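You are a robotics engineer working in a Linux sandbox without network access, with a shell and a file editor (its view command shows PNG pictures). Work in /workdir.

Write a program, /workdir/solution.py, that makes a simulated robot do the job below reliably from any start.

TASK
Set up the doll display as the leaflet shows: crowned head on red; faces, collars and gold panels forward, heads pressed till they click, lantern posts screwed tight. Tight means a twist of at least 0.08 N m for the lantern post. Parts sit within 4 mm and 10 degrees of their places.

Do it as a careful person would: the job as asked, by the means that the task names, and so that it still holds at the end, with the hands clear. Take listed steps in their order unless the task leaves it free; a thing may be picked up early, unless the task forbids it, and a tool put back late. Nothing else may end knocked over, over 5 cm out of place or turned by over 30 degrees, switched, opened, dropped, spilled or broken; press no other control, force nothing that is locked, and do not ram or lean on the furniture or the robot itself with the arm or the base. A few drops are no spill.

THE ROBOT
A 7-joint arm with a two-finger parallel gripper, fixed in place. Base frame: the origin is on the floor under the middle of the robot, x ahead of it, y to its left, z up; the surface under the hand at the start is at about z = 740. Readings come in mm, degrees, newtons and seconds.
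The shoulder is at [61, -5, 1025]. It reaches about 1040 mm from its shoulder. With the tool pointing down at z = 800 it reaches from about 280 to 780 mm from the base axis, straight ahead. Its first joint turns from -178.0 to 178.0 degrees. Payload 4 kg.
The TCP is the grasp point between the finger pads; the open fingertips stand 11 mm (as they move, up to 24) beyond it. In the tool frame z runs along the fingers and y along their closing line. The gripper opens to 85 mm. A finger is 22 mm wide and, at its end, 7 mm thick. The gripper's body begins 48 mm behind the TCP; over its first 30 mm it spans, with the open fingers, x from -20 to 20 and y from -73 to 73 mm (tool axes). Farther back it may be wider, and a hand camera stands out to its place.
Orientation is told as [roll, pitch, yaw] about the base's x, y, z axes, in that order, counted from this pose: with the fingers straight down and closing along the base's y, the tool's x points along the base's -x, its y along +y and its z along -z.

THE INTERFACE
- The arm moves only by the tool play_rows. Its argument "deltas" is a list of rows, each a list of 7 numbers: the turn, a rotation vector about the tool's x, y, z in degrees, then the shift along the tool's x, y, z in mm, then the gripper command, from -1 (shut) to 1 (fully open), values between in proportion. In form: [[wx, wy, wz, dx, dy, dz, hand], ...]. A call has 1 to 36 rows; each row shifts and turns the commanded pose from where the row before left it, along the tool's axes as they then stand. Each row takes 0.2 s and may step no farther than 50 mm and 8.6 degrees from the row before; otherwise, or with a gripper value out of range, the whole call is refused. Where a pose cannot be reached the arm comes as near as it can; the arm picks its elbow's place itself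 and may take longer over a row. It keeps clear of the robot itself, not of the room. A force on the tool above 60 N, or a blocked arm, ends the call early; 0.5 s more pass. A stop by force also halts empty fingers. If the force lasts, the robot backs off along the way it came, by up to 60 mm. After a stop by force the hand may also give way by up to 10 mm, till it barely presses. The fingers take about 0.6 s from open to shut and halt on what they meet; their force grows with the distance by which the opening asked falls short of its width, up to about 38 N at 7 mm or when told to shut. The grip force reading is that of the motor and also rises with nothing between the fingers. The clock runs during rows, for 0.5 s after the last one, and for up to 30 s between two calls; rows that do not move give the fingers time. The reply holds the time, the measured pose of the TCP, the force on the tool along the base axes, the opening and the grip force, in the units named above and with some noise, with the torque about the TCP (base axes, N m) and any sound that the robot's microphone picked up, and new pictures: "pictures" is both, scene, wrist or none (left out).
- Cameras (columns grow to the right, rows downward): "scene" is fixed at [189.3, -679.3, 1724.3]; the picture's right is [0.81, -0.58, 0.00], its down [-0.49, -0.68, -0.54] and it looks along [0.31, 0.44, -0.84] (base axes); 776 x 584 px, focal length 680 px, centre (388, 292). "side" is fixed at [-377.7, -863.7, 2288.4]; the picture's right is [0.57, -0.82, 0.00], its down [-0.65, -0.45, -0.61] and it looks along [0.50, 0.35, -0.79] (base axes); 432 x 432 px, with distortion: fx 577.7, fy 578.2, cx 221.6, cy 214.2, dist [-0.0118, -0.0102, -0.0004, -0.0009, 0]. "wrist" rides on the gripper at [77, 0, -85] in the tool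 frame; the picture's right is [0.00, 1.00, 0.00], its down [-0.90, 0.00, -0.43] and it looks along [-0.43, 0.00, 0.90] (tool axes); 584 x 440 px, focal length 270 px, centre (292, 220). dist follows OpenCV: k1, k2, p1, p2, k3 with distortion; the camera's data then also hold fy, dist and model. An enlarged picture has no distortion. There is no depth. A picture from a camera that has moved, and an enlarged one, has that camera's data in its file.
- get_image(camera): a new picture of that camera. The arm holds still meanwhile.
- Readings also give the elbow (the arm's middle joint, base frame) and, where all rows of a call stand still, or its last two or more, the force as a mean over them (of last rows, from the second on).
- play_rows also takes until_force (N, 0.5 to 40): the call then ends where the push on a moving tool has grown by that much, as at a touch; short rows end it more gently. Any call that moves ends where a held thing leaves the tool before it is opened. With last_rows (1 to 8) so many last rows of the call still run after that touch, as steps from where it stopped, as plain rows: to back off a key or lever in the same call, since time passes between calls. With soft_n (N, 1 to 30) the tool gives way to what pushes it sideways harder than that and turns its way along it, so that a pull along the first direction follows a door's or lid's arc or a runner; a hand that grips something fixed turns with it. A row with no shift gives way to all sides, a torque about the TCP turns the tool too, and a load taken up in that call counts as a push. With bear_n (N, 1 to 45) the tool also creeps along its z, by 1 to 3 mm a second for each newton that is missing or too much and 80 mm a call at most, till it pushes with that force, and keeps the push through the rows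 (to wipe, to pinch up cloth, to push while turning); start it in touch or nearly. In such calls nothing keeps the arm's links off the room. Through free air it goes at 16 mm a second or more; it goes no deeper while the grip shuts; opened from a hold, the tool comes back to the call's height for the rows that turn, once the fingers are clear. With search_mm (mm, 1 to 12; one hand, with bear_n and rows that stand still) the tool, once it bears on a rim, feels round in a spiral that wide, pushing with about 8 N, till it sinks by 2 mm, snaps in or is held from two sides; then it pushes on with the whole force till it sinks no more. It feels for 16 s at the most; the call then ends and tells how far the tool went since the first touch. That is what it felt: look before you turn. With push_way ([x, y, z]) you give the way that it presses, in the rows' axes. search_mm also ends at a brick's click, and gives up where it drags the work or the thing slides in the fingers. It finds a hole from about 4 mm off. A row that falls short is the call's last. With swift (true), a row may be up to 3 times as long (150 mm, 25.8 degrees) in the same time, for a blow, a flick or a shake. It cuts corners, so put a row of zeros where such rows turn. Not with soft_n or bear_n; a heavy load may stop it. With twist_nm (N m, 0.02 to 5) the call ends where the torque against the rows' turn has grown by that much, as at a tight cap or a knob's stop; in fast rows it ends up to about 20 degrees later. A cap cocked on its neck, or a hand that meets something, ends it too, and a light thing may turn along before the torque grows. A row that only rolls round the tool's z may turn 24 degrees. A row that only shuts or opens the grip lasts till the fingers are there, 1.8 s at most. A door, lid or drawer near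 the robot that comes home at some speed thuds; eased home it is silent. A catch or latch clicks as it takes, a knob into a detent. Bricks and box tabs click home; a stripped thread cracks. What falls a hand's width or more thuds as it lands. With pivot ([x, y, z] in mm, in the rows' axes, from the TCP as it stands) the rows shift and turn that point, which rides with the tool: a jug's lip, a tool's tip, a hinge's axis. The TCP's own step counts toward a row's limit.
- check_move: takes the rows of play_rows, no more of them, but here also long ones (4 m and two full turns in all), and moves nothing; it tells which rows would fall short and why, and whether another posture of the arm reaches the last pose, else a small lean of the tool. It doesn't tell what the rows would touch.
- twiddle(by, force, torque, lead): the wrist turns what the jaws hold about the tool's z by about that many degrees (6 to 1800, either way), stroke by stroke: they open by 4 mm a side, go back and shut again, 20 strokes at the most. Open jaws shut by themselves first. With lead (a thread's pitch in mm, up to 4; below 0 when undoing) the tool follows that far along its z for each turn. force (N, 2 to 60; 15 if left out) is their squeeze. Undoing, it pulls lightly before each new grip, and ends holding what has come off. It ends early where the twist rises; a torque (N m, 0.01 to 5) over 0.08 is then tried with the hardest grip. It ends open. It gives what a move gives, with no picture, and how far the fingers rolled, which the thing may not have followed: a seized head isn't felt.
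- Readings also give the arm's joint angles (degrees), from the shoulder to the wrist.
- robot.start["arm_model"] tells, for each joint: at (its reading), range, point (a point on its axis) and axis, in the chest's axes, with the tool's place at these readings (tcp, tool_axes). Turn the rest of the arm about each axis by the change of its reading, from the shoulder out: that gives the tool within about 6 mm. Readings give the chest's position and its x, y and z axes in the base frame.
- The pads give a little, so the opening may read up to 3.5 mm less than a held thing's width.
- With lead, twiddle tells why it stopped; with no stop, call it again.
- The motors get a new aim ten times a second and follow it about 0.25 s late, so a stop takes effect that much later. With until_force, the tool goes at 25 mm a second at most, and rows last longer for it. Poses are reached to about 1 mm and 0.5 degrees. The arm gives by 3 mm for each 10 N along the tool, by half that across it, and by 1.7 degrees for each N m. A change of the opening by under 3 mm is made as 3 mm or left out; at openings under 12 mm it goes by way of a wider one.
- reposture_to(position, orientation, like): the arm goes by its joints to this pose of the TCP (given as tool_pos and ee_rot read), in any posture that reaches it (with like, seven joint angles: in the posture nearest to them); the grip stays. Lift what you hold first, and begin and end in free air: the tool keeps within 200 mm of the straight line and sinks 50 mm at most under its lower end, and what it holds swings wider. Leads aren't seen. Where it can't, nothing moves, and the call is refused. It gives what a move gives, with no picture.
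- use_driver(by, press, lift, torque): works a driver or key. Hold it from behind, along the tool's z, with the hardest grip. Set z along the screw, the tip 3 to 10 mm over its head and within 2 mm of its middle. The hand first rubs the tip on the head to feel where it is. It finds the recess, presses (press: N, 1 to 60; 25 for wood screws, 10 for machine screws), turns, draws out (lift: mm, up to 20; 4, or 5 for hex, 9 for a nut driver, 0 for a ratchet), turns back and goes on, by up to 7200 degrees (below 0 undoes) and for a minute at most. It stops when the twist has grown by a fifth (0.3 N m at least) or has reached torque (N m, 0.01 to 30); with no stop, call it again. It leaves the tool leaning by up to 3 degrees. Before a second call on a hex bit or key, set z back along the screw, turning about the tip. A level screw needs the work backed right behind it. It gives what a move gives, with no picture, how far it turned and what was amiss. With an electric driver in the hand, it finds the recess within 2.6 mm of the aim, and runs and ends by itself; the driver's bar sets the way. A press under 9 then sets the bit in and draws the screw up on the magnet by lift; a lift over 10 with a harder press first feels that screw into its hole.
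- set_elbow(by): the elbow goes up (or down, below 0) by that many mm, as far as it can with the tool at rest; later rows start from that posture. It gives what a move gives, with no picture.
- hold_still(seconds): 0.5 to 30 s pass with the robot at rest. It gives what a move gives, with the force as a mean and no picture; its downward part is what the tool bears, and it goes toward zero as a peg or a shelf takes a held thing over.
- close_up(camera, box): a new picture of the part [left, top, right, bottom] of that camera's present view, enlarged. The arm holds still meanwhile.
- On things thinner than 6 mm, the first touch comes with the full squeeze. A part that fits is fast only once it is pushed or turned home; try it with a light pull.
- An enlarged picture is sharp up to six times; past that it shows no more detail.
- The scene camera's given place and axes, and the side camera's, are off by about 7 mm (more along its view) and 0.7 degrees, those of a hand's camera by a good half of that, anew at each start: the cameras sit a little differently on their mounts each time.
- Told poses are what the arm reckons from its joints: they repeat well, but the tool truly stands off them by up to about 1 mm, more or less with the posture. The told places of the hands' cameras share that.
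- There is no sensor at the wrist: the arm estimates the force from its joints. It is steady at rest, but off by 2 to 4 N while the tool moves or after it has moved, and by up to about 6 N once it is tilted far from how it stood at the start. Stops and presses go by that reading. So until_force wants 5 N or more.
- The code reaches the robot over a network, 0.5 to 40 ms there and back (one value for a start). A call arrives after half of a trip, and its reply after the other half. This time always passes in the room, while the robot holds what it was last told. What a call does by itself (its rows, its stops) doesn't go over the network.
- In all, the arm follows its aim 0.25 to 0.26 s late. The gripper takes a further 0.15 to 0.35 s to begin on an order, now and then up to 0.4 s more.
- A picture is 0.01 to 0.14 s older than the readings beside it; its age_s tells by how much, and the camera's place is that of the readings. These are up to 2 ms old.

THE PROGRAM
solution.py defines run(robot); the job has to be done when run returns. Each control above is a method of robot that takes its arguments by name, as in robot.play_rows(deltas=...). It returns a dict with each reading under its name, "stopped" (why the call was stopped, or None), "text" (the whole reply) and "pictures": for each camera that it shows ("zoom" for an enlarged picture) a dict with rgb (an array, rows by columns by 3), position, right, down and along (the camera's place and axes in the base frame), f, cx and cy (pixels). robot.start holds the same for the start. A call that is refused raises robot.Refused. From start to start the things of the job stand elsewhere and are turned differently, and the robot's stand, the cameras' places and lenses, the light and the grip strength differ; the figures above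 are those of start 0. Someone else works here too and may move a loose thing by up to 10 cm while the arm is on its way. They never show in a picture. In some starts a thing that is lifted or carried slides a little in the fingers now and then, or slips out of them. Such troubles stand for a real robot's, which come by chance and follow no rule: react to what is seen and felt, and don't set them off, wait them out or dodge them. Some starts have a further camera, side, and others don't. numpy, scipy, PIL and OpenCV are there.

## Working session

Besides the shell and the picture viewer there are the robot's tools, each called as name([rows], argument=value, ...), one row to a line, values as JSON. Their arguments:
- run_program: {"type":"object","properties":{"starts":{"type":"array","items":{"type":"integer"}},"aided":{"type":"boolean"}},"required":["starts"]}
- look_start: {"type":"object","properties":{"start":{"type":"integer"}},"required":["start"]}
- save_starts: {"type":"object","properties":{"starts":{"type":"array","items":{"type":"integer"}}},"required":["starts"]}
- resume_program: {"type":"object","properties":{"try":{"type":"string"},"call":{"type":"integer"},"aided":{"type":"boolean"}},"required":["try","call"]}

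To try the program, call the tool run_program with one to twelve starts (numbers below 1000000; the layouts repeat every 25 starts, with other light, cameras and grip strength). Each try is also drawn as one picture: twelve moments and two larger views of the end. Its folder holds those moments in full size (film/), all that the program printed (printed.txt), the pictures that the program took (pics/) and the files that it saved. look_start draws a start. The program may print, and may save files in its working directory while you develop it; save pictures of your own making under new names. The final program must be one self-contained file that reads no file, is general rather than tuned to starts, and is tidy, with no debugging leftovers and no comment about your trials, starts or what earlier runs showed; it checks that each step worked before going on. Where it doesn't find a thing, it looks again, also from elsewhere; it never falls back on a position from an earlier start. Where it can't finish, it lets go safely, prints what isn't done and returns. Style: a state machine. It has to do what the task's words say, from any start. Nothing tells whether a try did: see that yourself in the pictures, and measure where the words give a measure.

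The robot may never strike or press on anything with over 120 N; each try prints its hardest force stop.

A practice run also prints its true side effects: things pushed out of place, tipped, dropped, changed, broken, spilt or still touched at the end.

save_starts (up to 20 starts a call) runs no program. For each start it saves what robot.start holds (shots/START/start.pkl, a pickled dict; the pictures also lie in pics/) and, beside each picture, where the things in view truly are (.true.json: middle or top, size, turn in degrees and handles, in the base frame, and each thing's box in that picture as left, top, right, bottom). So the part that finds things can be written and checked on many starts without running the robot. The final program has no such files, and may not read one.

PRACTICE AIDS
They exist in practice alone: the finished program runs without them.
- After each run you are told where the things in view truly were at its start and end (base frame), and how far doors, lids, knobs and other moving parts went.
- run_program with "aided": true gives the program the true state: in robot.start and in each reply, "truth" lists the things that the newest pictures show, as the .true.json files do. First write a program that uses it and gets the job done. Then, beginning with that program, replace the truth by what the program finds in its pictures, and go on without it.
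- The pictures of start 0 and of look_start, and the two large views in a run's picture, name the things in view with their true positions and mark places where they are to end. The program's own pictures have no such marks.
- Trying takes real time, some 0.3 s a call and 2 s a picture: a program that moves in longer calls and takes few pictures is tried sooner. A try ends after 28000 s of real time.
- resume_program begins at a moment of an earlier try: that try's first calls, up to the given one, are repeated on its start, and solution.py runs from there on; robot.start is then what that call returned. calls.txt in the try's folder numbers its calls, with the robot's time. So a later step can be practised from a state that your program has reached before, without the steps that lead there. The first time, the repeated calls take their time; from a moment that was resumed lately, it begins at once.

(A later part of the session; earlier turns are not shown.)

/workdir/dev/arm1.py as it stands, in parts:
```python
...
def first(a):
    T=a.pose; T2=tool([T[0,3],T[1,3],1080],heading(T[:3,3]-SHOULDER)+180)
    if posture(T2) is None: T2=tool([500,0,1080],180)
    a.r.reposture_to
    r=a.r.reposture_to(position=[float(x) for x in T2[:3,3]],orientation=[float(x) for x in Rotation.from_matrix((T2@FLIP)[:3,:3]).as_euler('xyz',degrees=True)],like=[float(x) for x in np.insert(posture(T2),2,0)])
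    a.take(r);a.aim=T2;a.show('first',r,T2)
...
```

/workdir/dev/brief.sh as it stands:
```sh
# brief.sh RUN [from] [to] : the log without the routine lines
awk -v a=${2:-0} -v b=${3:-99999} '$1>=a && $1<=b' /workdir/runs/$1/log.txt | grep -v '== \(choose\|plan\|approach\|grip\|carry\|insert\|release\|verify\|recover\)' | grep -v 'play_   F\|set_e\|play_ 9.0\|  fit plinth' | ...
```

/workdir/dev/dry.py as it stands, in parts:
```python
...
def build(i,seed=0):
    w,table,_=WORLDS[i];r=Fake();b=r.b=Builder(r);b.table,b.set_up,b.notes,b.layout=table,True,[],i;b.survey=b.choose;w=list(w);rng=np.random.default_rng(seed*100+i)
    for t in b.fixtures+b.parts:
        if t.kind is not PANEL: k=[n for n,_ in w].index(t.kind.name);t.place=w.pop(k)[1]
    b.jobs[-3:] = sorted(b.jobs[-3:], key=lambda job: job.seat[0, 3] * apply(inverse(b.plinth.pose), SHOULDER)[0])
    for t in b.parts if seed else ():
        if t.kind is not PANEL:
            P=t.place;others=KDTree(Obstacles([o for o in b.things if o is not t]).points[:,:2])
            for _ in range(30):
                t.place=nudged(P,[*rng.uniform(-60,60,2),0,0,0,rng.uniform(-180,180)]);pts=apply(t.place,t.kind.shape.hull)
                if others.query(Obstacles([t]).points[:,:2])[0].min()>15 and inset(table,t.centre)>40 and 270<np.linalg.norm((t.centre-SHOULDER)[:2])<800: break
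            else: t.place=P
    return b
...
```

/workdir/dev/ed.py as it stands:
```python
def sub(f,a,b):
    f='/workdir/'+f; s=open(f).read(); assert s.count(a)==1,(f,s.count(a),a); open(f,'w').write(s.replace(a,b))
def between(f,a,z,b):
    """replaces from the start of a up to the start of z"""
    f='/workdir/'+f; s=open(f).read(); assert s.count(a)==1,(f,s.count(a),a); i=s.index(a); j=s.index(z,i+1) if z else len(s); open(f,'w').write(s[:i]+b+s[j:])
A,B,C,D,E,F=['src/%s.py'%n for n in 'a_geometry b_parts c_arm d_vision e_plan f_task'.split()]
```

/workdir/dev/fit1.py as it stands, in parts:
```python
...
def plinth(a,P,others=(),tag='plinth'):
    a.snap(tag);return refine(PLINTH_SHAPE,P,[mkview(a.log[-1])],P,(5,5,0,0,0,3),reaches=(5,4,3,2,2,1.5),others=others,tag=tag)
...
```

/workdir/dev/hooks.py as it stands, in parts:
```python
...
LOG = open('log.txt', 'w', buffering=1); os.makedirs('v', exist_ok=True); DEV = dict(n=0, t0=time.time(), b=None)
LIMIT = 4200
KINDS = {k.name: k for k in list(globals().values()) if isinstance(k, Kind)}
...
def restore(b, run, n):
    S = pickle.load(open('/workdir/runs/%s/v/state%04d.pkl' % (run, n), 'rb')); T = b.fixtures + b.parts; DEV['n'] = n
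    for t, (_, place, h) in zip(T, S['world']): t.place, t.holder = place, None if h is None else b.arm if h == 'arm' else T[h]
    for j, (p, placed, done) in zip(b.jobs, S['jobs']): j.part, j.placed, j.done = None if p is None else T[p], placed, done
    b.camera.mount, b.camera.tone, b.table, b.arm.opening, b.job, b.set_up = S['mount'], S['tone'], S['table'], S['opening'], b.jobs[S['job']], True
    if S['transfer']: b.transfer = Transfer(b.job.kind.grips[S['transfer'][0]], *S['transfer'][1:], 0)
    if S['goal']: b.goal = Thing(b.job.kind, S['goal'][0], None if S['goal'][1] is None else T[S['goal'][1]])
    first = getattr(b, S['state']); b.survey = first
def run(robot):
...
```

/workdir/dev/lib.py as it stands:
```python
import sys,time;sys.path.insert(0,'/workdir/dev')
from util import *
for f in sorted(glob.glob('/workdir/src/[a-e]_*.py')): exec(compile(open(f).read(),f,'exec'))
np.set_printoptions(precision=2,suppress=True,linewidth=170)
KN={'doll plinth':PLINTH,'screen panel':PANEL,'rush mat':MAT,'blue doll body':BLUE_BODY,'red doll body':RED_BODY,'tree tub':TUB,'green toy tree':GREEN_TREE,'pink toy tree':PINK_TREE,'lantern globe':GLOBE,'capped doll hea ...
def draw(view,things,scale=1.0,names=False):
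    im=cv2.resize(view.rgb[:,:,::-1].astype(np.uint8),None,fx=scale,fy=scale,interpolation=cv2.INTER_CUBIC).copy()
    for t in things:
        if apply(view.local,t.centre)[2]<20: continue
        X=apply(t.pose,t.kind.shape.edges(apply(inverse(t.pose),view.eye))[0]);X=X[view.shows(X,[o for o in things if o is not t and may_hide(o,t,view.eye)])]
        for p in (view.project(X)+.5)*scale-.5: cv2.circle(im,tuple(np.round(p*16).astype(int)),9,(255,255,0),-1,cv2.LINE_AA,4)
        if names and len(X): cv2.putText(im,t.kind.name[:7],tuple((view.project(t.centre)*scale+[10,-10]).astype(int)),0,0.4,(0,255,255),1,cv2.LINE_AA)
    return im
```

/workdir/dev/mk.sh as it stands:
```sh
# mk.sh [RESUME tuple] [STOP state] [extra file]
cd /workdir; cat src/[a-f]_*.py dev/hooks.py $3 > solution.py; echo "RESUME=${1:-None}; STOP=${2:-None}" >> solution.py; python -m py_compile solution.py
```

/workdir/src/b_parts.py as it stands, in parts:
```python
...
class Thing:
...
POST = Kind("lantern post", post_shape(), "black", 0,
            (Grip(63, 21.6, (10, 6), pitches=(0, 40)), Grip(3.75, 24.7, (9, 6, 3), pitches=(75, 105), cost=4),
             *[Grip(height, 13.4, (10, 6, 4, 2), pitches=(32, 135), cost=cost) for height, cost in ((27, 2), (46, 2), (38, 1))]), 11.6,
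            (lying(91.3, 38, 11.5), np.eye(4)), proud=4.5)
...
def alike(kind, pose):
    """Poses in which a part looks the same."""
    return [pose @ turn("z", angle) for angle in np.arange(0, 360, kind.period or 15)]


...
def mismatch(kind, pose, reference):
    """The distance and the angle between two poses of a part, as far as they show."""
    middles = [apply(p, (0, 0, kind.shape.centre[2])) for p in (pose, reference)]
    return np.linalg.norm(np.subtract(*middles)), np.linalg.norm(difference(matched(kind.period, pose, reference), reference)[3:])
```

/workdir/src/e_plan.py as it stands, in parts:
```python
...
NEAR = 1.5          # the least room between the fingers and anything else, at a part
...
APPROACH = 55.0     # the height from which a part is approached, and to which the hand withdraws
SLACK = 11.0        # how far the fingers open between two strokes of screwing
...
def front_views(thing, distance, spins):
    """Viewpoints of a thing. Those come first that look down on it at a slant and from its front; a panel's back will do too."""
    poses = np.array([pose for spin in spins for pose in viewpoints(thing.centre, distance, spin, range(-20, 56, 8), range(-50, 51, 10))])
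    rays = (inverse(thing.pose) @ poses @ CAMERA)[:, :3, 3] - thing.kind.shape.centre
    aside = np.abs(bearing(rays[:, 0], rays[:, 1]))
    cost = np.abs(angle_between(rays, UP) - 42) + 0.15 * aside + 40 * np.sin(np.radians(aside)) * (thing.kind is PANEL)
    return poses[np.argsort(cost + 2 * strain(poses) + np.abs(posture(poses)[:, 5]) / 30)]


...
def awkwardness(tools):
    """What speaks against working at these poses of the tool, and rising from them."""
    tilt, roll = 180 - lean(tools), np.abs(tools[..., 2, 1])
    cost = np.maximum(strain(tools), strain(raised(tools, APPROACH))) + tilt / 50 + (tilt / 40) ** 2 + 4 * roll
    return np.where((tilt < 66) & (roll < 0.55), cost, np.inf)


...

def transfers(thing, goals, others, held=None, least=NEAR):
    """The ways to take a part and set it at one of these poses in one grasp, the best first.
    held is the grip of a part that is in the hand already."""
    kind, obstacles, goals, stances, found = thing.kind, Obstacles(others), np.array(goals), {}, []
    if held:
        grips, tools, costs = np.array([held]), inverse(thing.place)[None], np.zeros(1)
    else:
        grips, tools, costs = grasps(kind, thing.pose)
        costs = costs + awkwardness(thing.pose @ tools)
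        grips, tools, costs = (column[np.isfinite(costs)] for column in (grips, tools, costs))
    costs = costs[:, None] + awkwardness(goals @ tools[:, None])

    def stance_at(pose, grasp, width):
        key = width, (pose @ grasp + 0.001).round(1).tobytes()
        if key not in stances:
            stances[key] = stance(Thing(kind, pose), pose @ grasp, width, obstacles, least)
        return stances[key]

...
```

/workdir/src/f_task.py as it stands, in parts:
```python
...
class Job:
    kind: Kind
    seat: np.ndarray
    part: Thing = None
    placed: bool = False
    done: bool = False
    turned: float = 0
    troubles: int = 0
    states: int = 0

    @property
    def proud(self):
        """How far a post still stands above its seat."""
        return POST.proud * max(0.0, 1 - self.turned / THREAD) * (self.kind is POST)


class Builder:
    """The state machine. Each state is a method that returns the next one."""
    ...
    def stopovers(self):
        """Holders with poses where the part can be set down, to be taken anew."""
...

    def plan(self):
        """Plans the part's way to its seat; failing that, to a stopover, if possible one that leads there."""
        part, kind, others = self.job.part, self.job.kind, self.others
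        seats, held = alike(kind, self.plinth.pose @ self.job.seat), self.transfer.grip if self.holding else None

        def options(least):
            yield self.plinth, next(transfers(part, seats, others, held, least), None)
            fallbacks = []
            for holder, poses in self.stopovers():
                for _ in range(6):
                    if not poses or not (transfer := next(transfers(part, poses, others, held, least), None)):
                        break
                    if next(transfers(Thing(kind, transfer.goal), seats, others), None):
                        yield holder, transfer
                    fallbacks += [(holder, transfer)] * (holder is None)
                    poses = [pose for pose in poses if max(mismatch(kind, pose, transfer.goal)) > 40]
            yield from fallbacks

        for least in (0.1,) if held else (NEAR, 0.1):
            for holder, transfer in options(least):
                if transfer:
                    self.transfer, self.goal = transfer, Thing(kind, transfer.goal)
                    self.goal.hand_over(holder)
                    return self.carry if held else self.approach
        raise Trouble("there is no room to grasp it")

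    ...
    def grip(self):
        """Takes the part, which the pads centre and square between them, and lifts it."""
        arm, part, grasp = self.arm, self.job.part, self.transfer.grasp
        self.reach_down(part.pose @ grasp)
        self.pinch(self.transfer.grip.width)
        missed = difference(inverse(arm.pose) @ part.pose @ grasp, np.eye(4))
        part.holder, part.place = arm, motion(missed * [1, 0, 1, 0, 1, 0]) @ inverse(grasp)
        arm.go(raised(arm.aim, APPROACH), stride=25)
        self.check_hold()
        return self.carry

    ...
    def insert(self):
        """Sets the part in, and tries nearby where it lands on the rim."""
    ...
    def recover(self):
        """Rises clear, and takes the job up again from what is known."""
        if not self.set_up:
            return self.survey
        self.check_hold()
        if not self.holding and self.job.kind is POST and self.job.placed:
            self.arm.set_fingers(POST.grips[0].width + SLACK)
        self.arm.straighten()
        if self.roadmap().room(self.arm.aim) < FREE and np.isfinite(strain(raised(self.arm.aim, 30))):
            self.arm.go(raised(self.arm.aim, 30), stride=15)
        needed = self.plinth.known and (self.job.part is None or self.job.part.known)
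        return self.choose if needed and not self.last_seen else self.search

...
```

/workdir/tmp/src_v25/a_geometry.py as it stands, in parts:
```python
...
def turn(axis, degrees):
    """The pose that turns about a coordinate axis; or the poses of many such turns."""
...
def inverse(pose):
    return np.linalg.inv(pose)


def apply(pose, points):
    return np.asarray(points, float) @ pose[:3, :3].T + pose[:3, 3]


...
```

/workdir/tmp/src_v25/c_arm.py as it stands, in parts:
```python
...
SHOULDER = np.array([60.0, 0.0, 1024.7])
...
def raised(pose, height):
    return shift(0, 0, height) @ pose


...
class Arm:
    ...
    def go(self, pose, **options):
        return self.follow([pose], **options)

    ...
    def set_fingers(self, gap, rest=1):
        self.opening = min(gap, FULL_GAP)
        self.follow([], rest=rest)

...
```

```bash
cd /workdir && python - <<'E'
import sys; sys.path.insert(0,'dev')
from ed import *
sub(E,'0.15 * aside','0.25 * aside')
sub('dev/hooks.py',"    first = getattr(b, S['state']); b.survey = first","    b.jobs[-3:] = sorted(b.jobs[-3:], key=lambda job: job.seat[0, 3] * apply(inverse(b.plinth.pose), SHOULDER)[0])\n    first = getattr(b, S['state']); b.survey = first; PATCH(b)")
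sub('dev/hooks.py',"LIMIT = 4200","LIMIT = 4200; PATCH = lambda b: None")
E
cat > dev/e14.py <<'E'

def PATCH(b):
    b.jobs[9].done = False
    for j in b.jobs[10:14]: j.done = True
    Builder.inspect = lambda self: None
E
ls runs/025_start27/v/state04*; bash dev/mk.sh "('025_start27',416)" None dev/e14.py
```

```text
runs/025_start27/v/state0403.pkl
runs/025_start27/v/state0416.pkl
runs/025_start27/v/state0425.pkl
runs/025_start27/v/state0437.pkl
runs/025_start27/v/state0445.pkl
runs/025_start27/v/state0454.pkl
runs/025_start27/v/state0462.pkl
runs/025_start27/v/state0474.pkl
runs/025_start27/v/state0482.pkl
runs/025_start27/v/state0492.pkl
runs/025_start27/v/state0499.pkl
```

resume_program(try="025_start27", call=416)

```text
start 27: the program ran to its end; ended at 852 s after 92 calls; force stops 0; side effects: none; picture: runs/027_start27/film.png
truly, at the start (base frame, mm): doll plinth middle [595.0, 244.0, 768.0], turned 179.0 degrees; screen panel middle [563.0, 456.0, 806.0], turned -109.0 degrees; screen panel middle [610.0, 440.0, 806.0], turned -109.0 degrees; screen panel middle [658.0, 424.0, 806.0], turned -109.0 degrees; rush mat middle [367.0, 215.0, 747.0], turned -6.0 degrees; blue doll body middle [373.0, 325.0, 761.0], turned 78.0 degrees; tree tub middle [378.0, 16.0, 753.0], turned -103.0 degrees; green toy tree middle [528.0, 94.0, 775.0], turned 115.0 degrees; lantern globe middle [408.0, -68.0, 757.0], turned 133.0 degrees; rush mat middle [461.0, 563.0, 747.0], turned -40.0 degrees; red doll body middle [437.0, 425.0, 761.0], turned -9.0 degrees; tree tub middle [415.0, -298.0, 753.0], turned 137.0 degrees; pink toy tree middle [453.0, 9.0, 775.0], turned -34.0 degrees; lantern globe middle [434.0, -181.0, 757.0], turned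 45.0 degrees; capped doll head middle [512.0, 26.0, 754.0], turned 51.0 degrees; lantern post middle [609.0, -202.0, 752.0], turned -91.0 degrees
truly, at the end (base frame, mm): doll plinth middle [594.0, 244.0, 768.0], turned 179.0 degrees; screen panel middle [504.0, 190.0, 826.0], turned 159.0 degrees; screen panel middle [592.0, 169.0, 827.0], turned 179.0 degrees; screen panel middle [681.0, 186.0, 826.0], turned -161.0 degrees; rush mat middle [552.0, 237.0, 771.0], turned -1.0 degrees; blue doll body middle [636.0, 235.0, 799.0], turned 178.0 degrees; tree tub middle [513.0, 305.0, 777.0], turned -54.0 degrees; green toy tree middle [528.0, 94.0, 775.0], turned 115.0 degrees; lantern globe middle [408.0, -68.0, 757.0], turned 133.0 degrees; rush mat middle [636.0, 235.0, 771.0], turned 178.0 degrees; red doll body middle [552.0, 237.0, 799.0], turned 173.0 degrees; tree tub middle [677.0, 301.0, 777.0], turned -150.0 degrees; pink toy tree middle [453.0, 9.0, 775.0], turned -34.0 degrees; lantern globe middle [434.0, -181.0, 757.0], turned 45.0 degrees; capped doll head middle [635.0, 235.0, 840.0], turned 178.0 degrees; lantern post middle [727.0, 248.0, 806.0], turned -101.0 degrees
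The display is set up.
```

```bash
cd /workdir; bash dev/brief.sh 027_start27 | grep -v 'best_fit plinth\|best_fit rack' | head -70
```

```text
 421 721 fit crowned head q=0.73 [-0.3 0.3 0.9 -0.9 -0.4 -0.2]
 421 721 == turn_head crowned head
 432 738 fit crowned head q=0.77 [-0.3 -0.2 0.4 -0.5 0 0.6]
 432 738 == turn_head crowned head
 444 754 fit crowned head q=0.78 [-0.4 -0.2 0.5 -0.2 0.1 -0.5]
 444 754 plan plinth w 5.8 gaps (18.8, 27.8) cost 1.1 tilt 15 15 cpu 0.0
 447 758 pinpoint screen panel q=0.79 [-0.5 0.5 0 0 0 0.6]
 455 768 fit_held screen panel q=0.72 [-0.6 0.4 0.4 -0.3 -0.4 0.1]
 455 768 == slot_in screen panel
 457 770 7.0 [6.5 0.2 21.1 -0.1 -15.1 0 ] F [0.5, -0.4, -3.1] gap 6.0 
 459 776 7.0 [-0.1 -0.3 -0.7 -0.1 -0.4 0.1] F [-3.5, -2.4, 4.7] gap 6.0 
 465 785 best_fit screen panel q=0.84 [0.7 -0.2 -0.3 -0.3 -0.1 0.1]
 465 785 plan plinth w 5.8 gaps (27.8, 27.8) cost 0.6 tilt 7 8 cpu 0.0
 468 789 pinpoint screen panel q=0.82 [-0.5 -0.3 0 0 0 -0.2]
 476 800 fit_held screen panel q=0.73 [-2. 0.8 -0.2 -0.4 -1.5 -0.2]
 476 800 == slot_in screen panel
 478 802 7.0 [-4.6 0.4 20.3 0 14.8 0.1] F [1.2, -2.8, -1.4] gap 6.0 
 480 808 7.0 [0.6 0.4 1.3 0.3 0.4 0 ] F [1.3, -0.9, -0.6] gap 6.0 
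 486 817 best_fit screen panel q=0.83 [-0.2 -0.2 0.2 2.7 -0.1 -0.1]
 486 817 plan plinth w 5.8 gaps (27.8, 27.8) cost 0.4 tilt 0 0 cpu 0.0
 489 821 pinpoint screen panel q=0.79 [-0.2 -0.4 0 0 0 -0.5]
 497 833 fit_held screen panel q=0.5 [-1.2 0.5 0.4 -0.3 -0.8 0.3]
 497 833 == slot_in screen panel
 500 836 7.0 [-5.8 0 20.2 -0.2 15. -0.3] F [-1.1, -1.2, -1.8] gap 6.0 
 502 841 7.0 [-0.4 -0.4 0.1 0.1 0.4 -0.4] F [0.3, -3.1, 5.7] gap 6.0 
 508 851 best_fit screen panel q=0.86 [-0.7 0.8 -0.1 0 0 0.4]
 508 851 == report screen panel
 508 851 end real 993 cpu 8
```

```bash
cd /workdir && python dev/show.py 027_start27 3 0.9 421 432 444 455 497 486
```

```text
(no output)
```

View /tmp/s.png

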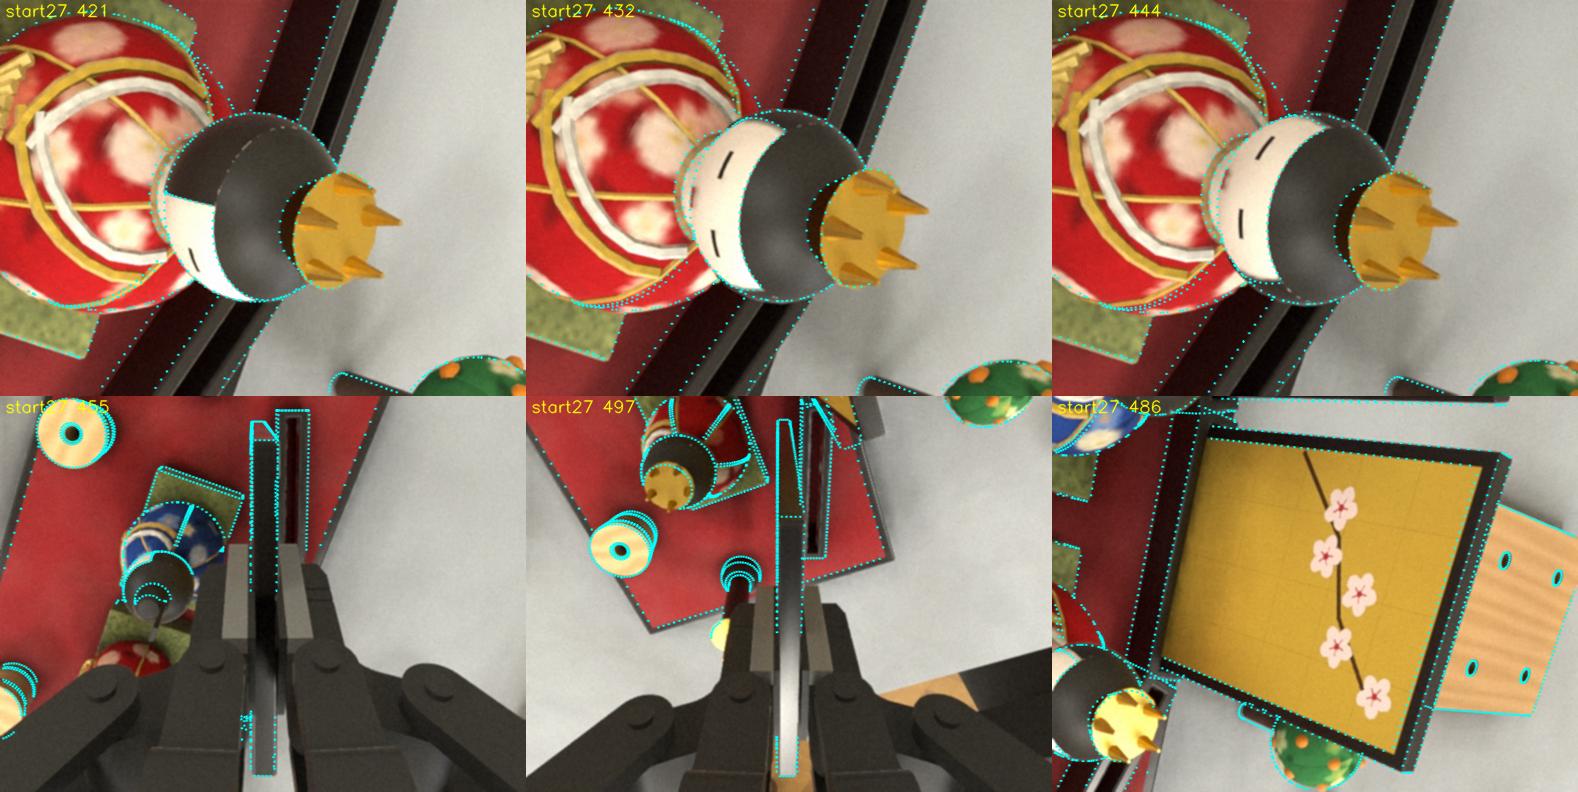

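```bash
cd /workdir
python - <<'E'
import sys; sys.path.insert(0,'dev')
from ed import *
sub(F,'''        if not self.holding and self.job.kind is POST and self.job.placed:
            self.arm.set_fingers(POST.grips[0].width + SLACK)
''','''        if not self.holding and self.arm.opening == 0:
            self.arm.set_fingers(self.arm.gap + SLACK)
''')
sub(E,'''def transfers(thing, goals, others, held=None, least=NEAR):
    """The ways to take a part and set it at one of these poses in one grasp, the best first.
    held is the grip of a part that is in the hand already."""''','''def transfers(thing, goals, others, held=None, least=NEAR, variant=0):
    """The ways to take a part and set it at one of these poses in one grasp, the best first.
    held is the grip of a part that is in the hand already. Each variant above 0 favours another heading of the hand."""''')
sub(E,'''        costs = costs + awkwardness(thing.pose @ tools)
''','''        favoured = 1.5 * (variant > 0) * turn("z", 137 * variant)[:3, 0]
        costs = costs + awkwardness(thing.pose @ tools) - (thing.pose @ tools)[:, :3, 0] @ favoured
''')
between(F,'    def plan(self):','        for least in (0.1,) if held','''    def plan(self):
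        """Plans the part's way to its seat; failing that, to a stopover, if possible one that leads there.
        A grasp that has failed three times is given up at a stopover."""
        job, part, kind, others = self.job, self.job.part, self.job.kind, self.others
        seats, held = alike(kind, self.plinth.pose @ job.seat), self.transfer.grip if self.holding else None

        def best(goals, least):
            return next(transfers(part, goals, others, held, least, job.troubles - 1), None)

        def options(least):
            if not held or job.troubles < job.troubles_at_grip + 3:
                yield self.plinth, best(seats, least)
            fallbacks = []
            for holder, poses in self.stopovers():
                for _ in range(6):
                    if not poses or not (transfer := best(poses, least)):
                        break
                    if next(transfers(Thing(kind, transfer.goal), seats, others), None):
                        yield holder, transfer
                    fallbacks += [(holder, transfer)] * (holder is None)
                    poses = [pose for pose in poses if max(mismatch(kind, pose, transfer.goal)) > 40]
            yield from fallbacks
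            yield self.plinth, best(seats, least)

''')
sub(F,'    troubles: int = 0\n','    troubles: int = 0\n    troubles_at_grip: int = 0\n')
sub(F,'''        arm.go(raised(arm.aim, APPROACH), stride=25)
''','''        self.job.troubles_at_grip = self.job.troubles
        arm.go(raised(arm.aim, APPROACH), stride=25)
''')
E
(cd dev; python dry.py 0 7 & python dry.py 0 9; wait); bash dev/mk.sh
```

```text
9 ok sim 540 cpu 6 least 2.2 insert crowned head | park  post 91; park  head block; lean 15w; lean 15 x2 front 41@-2 41@-4 43@1 40@-3 40@-1 41@-4
7 ok sim 622 cpu 10 least 2.7 grip lantern post | park  post 91; park  head block x2; lean 15w; lean 15 x2 front 43@-4 40@2 41@-3 43@-1 41@0 40@3
```

run_program(starts=[49,46,32,34,65,47,45,36])

```text
start 49: the program ran to its end; ended at 1006 s after 633 calls; force stops 0; side effects: none; picture: runs/028_start49/film.png
truly, at the start (base frame, mm): doll plinth middle [774.0, -9.0, 768.0], turned 89.0 degrees; screen panel middle [586.0, 249.0, 806.0], turned -92.0 degrees; screen panel middle [636.0, 247.0, 806.0], turned -92.0 degrees; screen panel middle [685.0, 245.0, 806.0], turned -92.0 degrees; rush mat middle [547.0, 120.0, 747.0], turned 6.0 degrees; blue doll body middle [478.0, 35.0, 761.0], turned 169.0 degrees; tree tub middle [736.0, -467.0, 753.0], turned 2.0 degrees; green toy tree middle [472.0, -312.0, 775.0], turned 37.0 degrees; lantern globe middle [626.0, 66.0, 757.0], turned -92.0 degrees; rush mat middle [477.0, 204.0, 747.0], turned -43.0 degrees; red doll body middle [545.0, -47.0, 761.0], turned 13.0 degrees; tree tub middle [438.0, -121.0, 753.0], turned 163.0 degrees; pink toy tree middle [631.0, -11.0, 775.0], turned 71.0 degrees; lantern globe middle [536.0, -131.0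, 757.0], turned -116.0 degrees; capped doll head middle [632.0, -157.0, 754.0], turned -119.0 degrees; lantern post middle [553.0, -243.0, 752.0], turned -81.0 degrees
truly, at the end (base frame, mm): doll plinth middle [774.0, -8.0, 768.0], turned 88.0 degrees; screen panel middle [717.0, -94.0, 827.0], turned 108.0 degrees; screen panel middle [700.0, -6.0, 827.0], turned 88.0 degrees; screen panel middle [720.0, 81.0, 826.0], turned 68.0 degrees; rush mat middle [765.0, -50.0, 771.0], turned -91.0 degrees; blue doll body middle [765.0, -50.0, 799.0], turned 84.0 degrees; tree tub middle [831.0, -92.0, 777.0], turned 35.0 degrees; green toy tree middle [831.0, -92.0, 809.0], turned 9.0 degrees; lantern globe middle [778.0, -142.0, 845.0], turned -164.0 degrees; rush mat middle [767.0, 34.0, 771.0], turned 88.0 degrees; red doll body middle [767.0, 34.0, 799.0], turned 89.0 degrees; tree tub middle [836.0, 72.0, 777.0], turned -81.0 degrees; pink toy tree middle [835.0, 72.0, 809.0], turned 129.0 degrees; lantern globe middle [786.0, 125.0, 845.0], turned -17.0 degrees; capped doll head middle [764.0, -50.0, 840.0], turned 91.0 degrees; lantern post middle [786.0, 125.0, 806.0], turned -107.0 degrees
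The display is set up.

start 46: the program ran to its end; ended at 1024 s after 672 calls; force stops 0; side effects: none; picture: runs/028_start46/film.png
truly, at the start (base frame, mm): doll plinth middle [764.0, 40.0, 768.0], turned -156.0 degrees; screen panel middle [519.0, 271.0, 806.0], turned -76.0 degrees; screen panel middle [567.0, 283.0, 806.0], turned -76.0 degrees; screen panel middle [616.0, 295.0, 806.0], turned -76.0 degrees; rush mat middle [741.0, 242.0, 747.0], turned 135.0 degrees; blue doll body middle [403.0, 291.0, 761.0], turned -11.0 degrees; tree tub middle [543.0, 113.0, 753.0], turned -83.0 degrees; green toy tree middle [746.0, -168.0, 775.0], turned 25.0 degrees; lantern globe middle [526.0, -33.0, 757.0], turned -60.0 degrees; rush mat middle [478.0, 419.0, 747.0], turned -61.0 degrees; red doll body middle [426.0, 110.0, 761.0], turned 160.0 degrees; tree tub middle [534.0, -111.0, 753.0], turned 4.0 degrees; pink toy tree middle [602.0, -166.0, 775.0], turned -60.0 degrees; lantern globe middle [427.0, -26.0, 757.0], turned -32.0 degrees; capped doll head middle [484.0, -184.0, 754.0], turned -47.0 degrees; lantern post middle [532.0, -281.0, 752.0], turned 30.0 degrees
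truly, at the end (base frame, mm): doll plinth middle [763.0, 40.0, 768.0], turned -157.0 degrees; screen panel middle [704.0, -46.0, 826.0], turned -177.0 degrees; screen panel middle [791.0, -26.0, 826.0], turned -157.0 degrees; screen panel middle [866.0, 23.0, 826.0], turned -137.0 degrees; rush mat middle [805.0, 50.0, 771.0], turned -157.0 degrees; blue doll body middle [805.0, 49.0, 799.0], turned -163.0 degrees; tree tub middle [815.0, 127.0, 777.0], turned 9.0 degrees; green toy tree middle [815.0, 127.0, 809.0], turned 16.0 degrees; lantern globe middle [883.0, 100.0, 845.0], turned -134.0 degrees; rush mat middle [728.0, 16.0, 771.0], turned -157.0 degrees; red doll body middle [728.0, 16.0, 799.0], turned -157.0 degrees; tree tub middle [665.0, 64.0, 777.0], turned 22.0 degrees; pink toy tree middle [665.0, 64.0, 809.0], turned -26.0 degrees; lantern globe middle [638.0, -4.0, 845.0], turned -88.0 degrees; capped doll head middle [805.0, 49.0, 840.0], turned -161.0 degrees; lantern post middle [638.0, -4.0, 806.0], turned -96.0 degrees
screen panel: it did not go into its place
screen panel: it did not go into its place
screen panel: it did not go into its place
The display is set up.

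start 32: the program ran to its end; ended at 1157 s after 752 calls; force stops 0; side effects: none; picture: runs/028_start32/film.png
truly, at the start (base frame, mm): doll plinth middle [645.0, 107.0, 768.0], turned -17.0 degrees; screen panel middle [591.0, 337.0, 806.0], turned -96.0 degrees; screen panel middle [641.0, 332.0, 806.0], turned -96.0 degrees; screen panel middle [690.0, 326.0, 806.0], turned -96.0 degrees; rush mat middle [435.0, 346.0, 747.0], turned 16.0 degrees; blue doll body middle [582.0, 500.0, 761.0], turned -59.0 degrees; tree tub middle [545.0, -375.0, 753.0], turned -61.0 degrees; green toy tree middle [646.0, -319.0, 775.0], turned 115.0 degrees; lantern globe middle [732.0, -325.0, 757.0], turned 14.0 degrees; rush mat middle [467.0, 472.0, 747.0], turned 70.0 degrees; red doll body middle [407.0, 218.0, 761.0], turned -15.0 degrees; tree tub middle [422.0, -339.0, 753.0], turned -125.0 degrees; pink toy tree middle [428.0, -110.0, 775.0], turned 153.0 degrees; lantern globe middle [421.0, -211.0, 757.0], turned 178.0 degrees; capped doll head middle [730.0, -244.0, 754.0], turned 91.0 degrees; lantern post middle [517.0, -222.0, 752.0], turned -127.0 degrees
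truly, at the end (base frame, mm): doll plinth middle [647.0, 110.0, 768.0], turned -18.0 degrees; screen panel middle [589.0, 339.0, 806.0], turned -94.0 degrees; screen panel middle [456.0, 312.0, 781.0], turned -94.0 degrees; screen panel middle [748.0, 135.0, 826.0], turned -38.0 degrees; rush mat middle [690.0, 105.0, 771.0], turned -18.0 degrees; blue doll body middle [610.0, 130.0, 799.0], turned -18.0 degrees; tree tub middle [550.0, 78.0, 777.0], turned -10.0 degrees; green toy tree middle [550.0, 78.0, 809.0], turned -108.0 degrees; lantern globe middle [518.0, 143.0, 845.0], turned 3.0 degrees; rush mat middle [610.0, 130.0, 771.0], turned -18.0 degrees; red doll body middle [689.0, 104.0, 799.0], turned -19.0 degrees; tree tub middle [706.0, 27.0, 777.0], turned -86.0 degrees; pink toy tree middle [707.0, 27.0, 809.0], turned 148.0 degrees; lantern globe middle [771.0, 61.0, 845.0], turned -53.0 degrees; capped doll head middle [610.0, 130.0, 840.0], turned -17.0 degrees; lantern post middle [771.0, 61.0, 806.0], turned -108.0 degrees
the green tree has been moved
screen panel: it did not go into its place
screen panel: it did not go into its place
screen panel: it did not go into its place
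screen panel: it did not go into its place
screen panel: it did not go into its place
screen panel: it did not go into its place
screen panel: it did not go into its place
screen panel: it did not go into its place
screen panel: it did not go into its place
screen panel: it did not go into its place
Not done: screen panel, screen panel

start 34: the program ran to its end; ended at 1116 s after 831 calls; force stops 0; side effects: hd shade0 on the floor; picture: runs/028_start34/film.png
truly, at the start (base frame, mm): doll plinth middle [549.0, 46.0, 768.0], turned -7.0 degrees; screen panel middle [680.0, 279.0, 806.0], turned -96.0 degrees; screen panel middle [730.0, 274.0, 806.0], turned -96.0 degrees; screen panel middle [780.0, 268.0, 806.0], turned -96.0 degrees; rush mat middle [492.0, 270.0, 747.0], turned -49.0 degrees; blue doll body middle [522.0, 421.0, 761.0], turned -154.0 degrees; tree tub middle [744.0, -104.0, 753.0], turned -7.0 degrees; green toy tree middle [759.0, 143.0, 775.0], turned 108.0 degrees; lantern globe middle [395.0, -293.0, 757.0], turned -134.0 degrees; rush mat middle [678.0, 402.0, 747.0], turned 143.0 degrees; red doll body middle [403.0, 228.0, 761.0], turned -97.0 degrees; tree tub middle [538.0, -108.0, 753.0], turned 102.0 degrees; pink toy tree middle [658.0, -284.0, 775.0], turned 47.0 degrees; lantern globe middle [423.0, -123.0, 757.0], turned 36.0 degrees; capped doll head middle [632.0, -350.0, 754.0], turned 175.0 degrees; lantern post middle [739.0, -293.0, 752.0], turned 44.0 degrees
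truly, at the end (base frame, mm): doll plinth middle [549.0, 47.0, 768.0], turned -7.0 degrees; screen panel middle [680.0, 279.0, 806.0], turned -96.0 degrees; screen panel middle [730.0, 274.0, 806.0], turned -96.0 degrees; screen panel middle [780.0, 268.0, 806.0], turned -96.0 degrees; rush mat middle [592.0, 50.0, 771.0], turned -7.0 degrees; blue doll body middle [508.0, 60.0, 799.0], turned -6.0 degrees; tree tub middle [460.0, -2.0, 777.0], turned -1.0 degrees; green toy tree middle [759.0, 143.0, 775.0], turned 108.0 degrees; lantern globe middle [-982.0, -538.0, 21.0], turned 108.0 degrees; rush mat middle [508.0, 60.0, 771.0], turned -7.0 degrees; red doll body middle [592.0, 49.0, 799.0], turned -7.0 degrees; tree tub middle [622.0, -23.0, 777.0], turned 114.0 degrees; pink toy tree middle [658.0, -284.0, 775.0], turned 47.0 degrees; lantern globe middle [426.0, -127.0, 757.0], turned 37.0 degrees; capped doll head middle [508.0, 60.0, 840.0], turned -6.0 degrees; lantern post middle [416.0, 56.0, 806.0], turned -60.0 degrees
the lantern globe has been moved
mat: the fingers did not close on it as they should
the mat has been moved
lantern globe: it did not go into its place
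lantern globe: it did not go into its place
lantern globe: it did not go into its place
lantern globe: it did not go into its place
lantern globe: it did not go into its place
lantern globe: it slipped out of the fingers
lantern globe: it or the plinth was not found
lantern globe: it or the plinth was not found
lantern globe: there is no room to grasp it
lantern globe: there is no room to grasp it
Not done: lantern globe, lantern globe, green tree, pink tree, screen panel, screen panel, screen panel

start 65: the program ran to its end; ended at 978 s after 618 calls; force stops 0; side effects: none; picture: runs/028_start65/film.png
truly, at the start (base frame, mm): doll plinth middle [719.0, -21.0, 768.0], turned -156.0 degrees; screen panel middle [663.0, 203.0, 806.0], turned -72.0 degrees; screen panel middle [710.0, 219.0, 806.0], turned -72.0 degrees; screen panel middle [757.0, 235.0, 806.0], turned -72.0 degrees; rush mat middle [420.0, -155.0, 747.0], turned 9.0 degrees; blue doll body middle [423.0, 131.0, 761.0], turned 46.0 degrees; tree tub middle [652.0, -458.0, 753.0], turned 71.0 degrees; green toy tree middle [504.0, -222.0, 775.0], turned 38.0 degrees; lantern globe middle [498.0, 27.0, 757.0], turned 93.0 degrees; rush mat middle [525.0, 385.0, 747.0], turned 17.0 degrees; red doll body middle [480.0, 232.0, 761.0], turned 77.0 degrees; tree tub middle [447.0, -429.0, 753.0], turned -176.0 degrees; pink toy tree middle [648.0, -214.0, 775.0], turned 45.0 degrees; lantern globe middle [414.0, -30.0, 757.0], turned 134.0 degrees; capped doll head middle [335.0, -326.0, 754.0], turned -140.0 degrees; lantern post middle [524.0, -423.0, 752.0], turned 71.0 degrees
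truly, at the end (base frame, mm): doll plinth middle [719.0, -18.0, 768.0], turned -157.0 degrees; screen panel middle [664.0, 202.0, 806.0], turned -72.0 degrees; screen panel middle [712.0, 217.0, 806.0], turned -72.0 degrees; screen panel middle [580.0, 235.0, 759.0], turned -94.0 degrees; rush mat middle [684.0, -42.0, 771.0], turned 23.0 degrees; blue doll body middle [761.0, -9.0, 799.0], turned -162.0 degrees; tree tub middle [771.0, 69.0, 777.0], turned 117.0 degrees; green toy tree middle [772.0, 69.0, 809.0], turned -2.0 degrees; lantern globe middle [838.0, 41.0, 845.0], turned -29.0 degrees; rush mat middle [761.0, -9.0, 771.0], turned 23.0 degrees; red doll body middle [683.0, -41.0, 799.0], turned -159.0 degrees; tree tub middle [620.0, 6.0, 777.0], turned -125.0 degrees; pink toy tree middle [620.0, 6.0, 809.0], turned 76.0 degrees; lantern globe middle [594.0, -62.0, 845.0], turned 103.0 degrees; capped doll head middle [761.0, -9.0, 840.0], turned -163.0 degrees; lantern post middle [838.0, 41.0, 806.0], turned -125.0 degrees
lantern post: the fingers did not close on it as they should
the lantern post has been moved
crowned head: it did not go into its place
lantern globe: a pose was out of reach
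lantern globe: a pose was out of reach
green tree: it did not go into its place
screen panel: a pose was out of reach
screen panel: a pose was out of reach
screen panel: a pose was out of reach
screen panel: a pose was out of reach
screen panel: a pose was out of reach
screen panel: a pose was out of reach
screen panel: a pose was out of reach
screen panel: a pose was out of reach
screen panel: a pose was out of reach
screen panel: a pose was out of reach
Not done: screen panel, screen panel, screen panel

start 47: the program ran to its end; ended at 942 s after 577 calls; force stops 0; side effects: none; picture: runs/028_start47/film.png
truly, at the start (base frame, mm): doll plinth middle [424.0, 431.0, 768.0], turned -43.0 degrees; screen panel middle [233.0, 640.0, 806.0], turned -56.0 degrees; screen panel middle [274.0, 668.0, 806.0], turned -56.0 degrees; screen panel middle [316.0, 696.0, 806.0], turned -56.0 degrees; rush mat middle [324.0, 286.0, 747.0], turned -140.0 degrees; blue doll body middle [121.0, 465.0, 761.0], turned -161.0 degrees; tree tub middle [439.0, 179.0, 753.0], turned 0.0 degrees; green toy tree middle [603.0, 148.0, 775.0], turned 33.0 degrees; lantern globe middle [618.0, 2.0, 757.0], turned -22.0 degrees; rush mat middle [90.0, 566.0, 747.0], turned 142.0 degrees; red doll body middle [244.0, 395.0, 761.0], turned 166.0 degrees; tree tub middle [355.0, 192.0, 753.0], turned -73.0 degrees; pink toy tree middle [529.0, 608.0, 775.0], turned 162.0 degrees; lantern globe middle [521.0, 62.0, 757.0], turned -15.0 degrees; capped doll head middle [516.0, 525.0, 754.0], turned -77.0 degrees; lantern post middle [511.0, 161.0, 752.0], turned -142.0 degrees
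truly, at the end (base frame, mm): doll plinth middle [423.0, 431.0, 768.0], turned -43.0 degrees; screen panel middle [526.0, 411.0, 826.0], turned -63.0 degrees; screen panel middle [471.0, 481.0, 827.0], turned -43.0 degrees; screen panel middle [397.0, 533.0, 826.0], turned -23.0 degrees; rush mat middle [459.0, 409.0, 771.0], turned 137.0 degrees; blue doll body middle [398.0, 466.0, 799.0], turned -43.0 degrees; tree tub middle [322.0, 443.0, 777.0], turned 27.0 degrees; green toy tree middle [322.0, 443.0, 809.0], turned 81.0 degrees; lantern globe middle [321.0, 517.0, 845.0], turned 47.0 degrees; rush mat middle [398.0, 466.0, 771.0], turned 137.0 degrees; red doll body middle [459.0, 408.0, 799.0], turned -38.0 degrees; tree tub middle [442.0, 331.0, 777.0], turned -55.0 degrees; pink toy tree middle [442.0, 331.0, 809.0], turned 58.0 degrees; lantern globe middle [515.0, 334.0, 845.0], turned 12.0 degrees; capped doll head middle [398.0, 466.0, 840.0], turned -42.0 degrees; lantern post middle [515.0, 334.0, 806.0], turned 137.0 degrees
blue body: it did not go into its place
blue body: it did not go into its place
The display is set up.

start 45: the program ran to its end; ended at 868 s after 540 calls; force stops 0; side effects: none; picture: runs/028_start45/film.png
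truly, at the start (base frame, mm): doll plinth middle [491.0, 375.0, 768.0], turned -43.0 degrees; screen panel middle [279.0, 521.0, 806.0], turned -46.0 degrees; screen panel middle [316.0, 555.0, 806.0], turned -46.0 degrees; screen panel middle [352.0, 590.0, 806.0], turned -46.0 degrees; rush mat middle [423.0, 670.0, 747.0], turned 133.0 degrees; blue doll body middle [138.0, 397.0, 761.0], turned 102.0 degrees; tree tub middle [362.0, 244.0, 753.0], turned 175.0 degrees; green toy tree middle [664.0, -34.0, 775.0], turned 71.0 degrees; lantern globe middle [461.0, 90.0, 757.0], turned 86.0 degrees; rush mat middle [256.0, 391.0, 747.0], turned -112.0 degrees; red doll body middle [330.0, 321.0, 761.0], turned 113.0 degrees; tree tub middle [709.0, 462.0, 753.0], turned -70.0 degrees; pink toy tree middle [738.0, 19.0, 775.0], turned -48.0 degrees; lantern globe middle [446.0, 207.0, 757.0], turned -168.0 degrees; capped doll head middle [607.0, 138.0, 754.0], turned 27.0 degrees; lantern post middle [837.0, 89.0, 752.0], turned -47.0 degrees
truly, at the end (base frame, mm): doll plinth middle [490.0, 375.0, 768.0], turned -44.0 degrees; screen panel middle [465.0, 477.0, 826.0], turned -24.0 degrees; screen panel middle [540.0, 427.0, 826.0], turned -44.0 degrees; screen panel middle [592.0, 353.0, 826.0], turned -64.0 degrees; rush mat middle [465.0, 410.0, 771.0], turned 136.0 degrees; blue doll body middle [465.0, 410.0, 799.0], turned -45.0 degrees; tree tub middle [507.0, 275.0, 777.0], turned 168.0 degrees; green toy tree middle [389.0, 390.0, 809.0], turned 129.0 degrees; lantern globe middle [580.0, 276.0, 845.0], turned 105.0 degrees; rush mat middle [525.0, 351.0, 771.0], turned 136.0 degrees; red doll body middle [525.0, 352.0, 799.0], turned -44.0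 degrees; tree tub middle [389.0, 389.0, 777.0], turned 25.0 degrees; pink toy tree middle [507.0, 275.0, 809.0], turned -19.0 degrees; lantern globe middle [389.0, 461.0, 845.0], turned -136.0 degrees; capped doll head middle [465.0, 410.0, 840.0], turned -43.0 degrees; lantern post middle [389.0, 462.0, 806.0], turned -72.0 degrees
The display is set up.

start 36: the program ran to its end; ended at 965 s after 606 calls; force stops 0; side effects: none; picture: runs/028_start36/film.png
truly, at the start (base frame, mm): doll plinth middle [605.0, -30.0, 768.0], turned -90.0 degrees; screen panel middle [555.0, 266.0, 806.0], turned -111.0 degrees; screen panel middle [601.0, 248.0, 806.0], turned -111.0 degrees; screen panel middle [648.0, 230.0, 806.0], turned -111.0 degrees; rush mat middle [448.0, 302.0, 747.0], turned 42.0 degrees; blue doll body middle [522.0, 442.0, 761.0], turned -144.0 degrees; tree tub middle [758.0, -110.0, 753.0], turned -92.0 degrees; green toy tree middle [384.0, -335.0, 775.0], turned 150.0 degrees; lantern globe middle [478.0, -461.0, 757.0], turned 87.0 degrees; rush mat middle [455.0, 85.0, 747.0], turned 50.0 degrees; red doll body middle [422.0, -19.0, 761.0], turned -143.0 degrees; tree tub middle [476.0, -325.0, 753.0], turned -99.0 degrees; pink toy tree middle [785.0, 9.0, 775.0], turned 7.0 degrees; lantern globe middle [472.0, -258.0, 757.0], turned -44.0 degrees; capped doll head middle [375.0, -264.0, 754.0], turned -19.0 degrees; lantern post middle [754.0, -400.0, 752.0], turned -90.0 degrees
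truly, at the end (base frame, mm): doll plinth middle [604.0, -30.0, 768.0], turned -90.0 degrees; screen panel middle [660.0, 59.0, 826.0], turned -70.0 degrees; screen panel middle [677.0, -29.0, 826.0], turned -90.0 degrees; screen panel middle [661.0, -117.0, 826.0], turned -110.0 degrees; rush mat middle [613.0, 13.0, 771.0], turned 90.0 degrees; blue doll body middle [612.0, 12.0, 799.0], turned -90.0 degrees; tree tub middle [545.0, 52.0, 777.0], turned -72.0 degrees; green toy tree middle [545.0, 53.0, 809.0], turned -162.0 degrees; lantern globe middle [597.0, 103.0, 845.0], turned 138.0 degrees; rush mat middle [613.0, -72.0, 771.0], turned -90.0 degrees; red doll body middle [612.0, -72.0, 799.0], turned -91.0 degrees; tree tub middle [545.0, -112.0, 777.0], turned -78.0 degrees; pink toy tree middle [544.0, -112.0, 809.0], turned -78.0 degrees; lantern globe middle [596.0, -163.0, 845.0], turned -31.0 degrees; capped doll head middle [612.0, 12.0, 840.0], turned -89.0 degrees; lantern post middle [596.0, 103.0, 806.0], turned -114.0 degrees
screen panel: it did not go into its place
screen panel: it did not go into its place
screen panel: it did not go into its place
The display is set up.
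```

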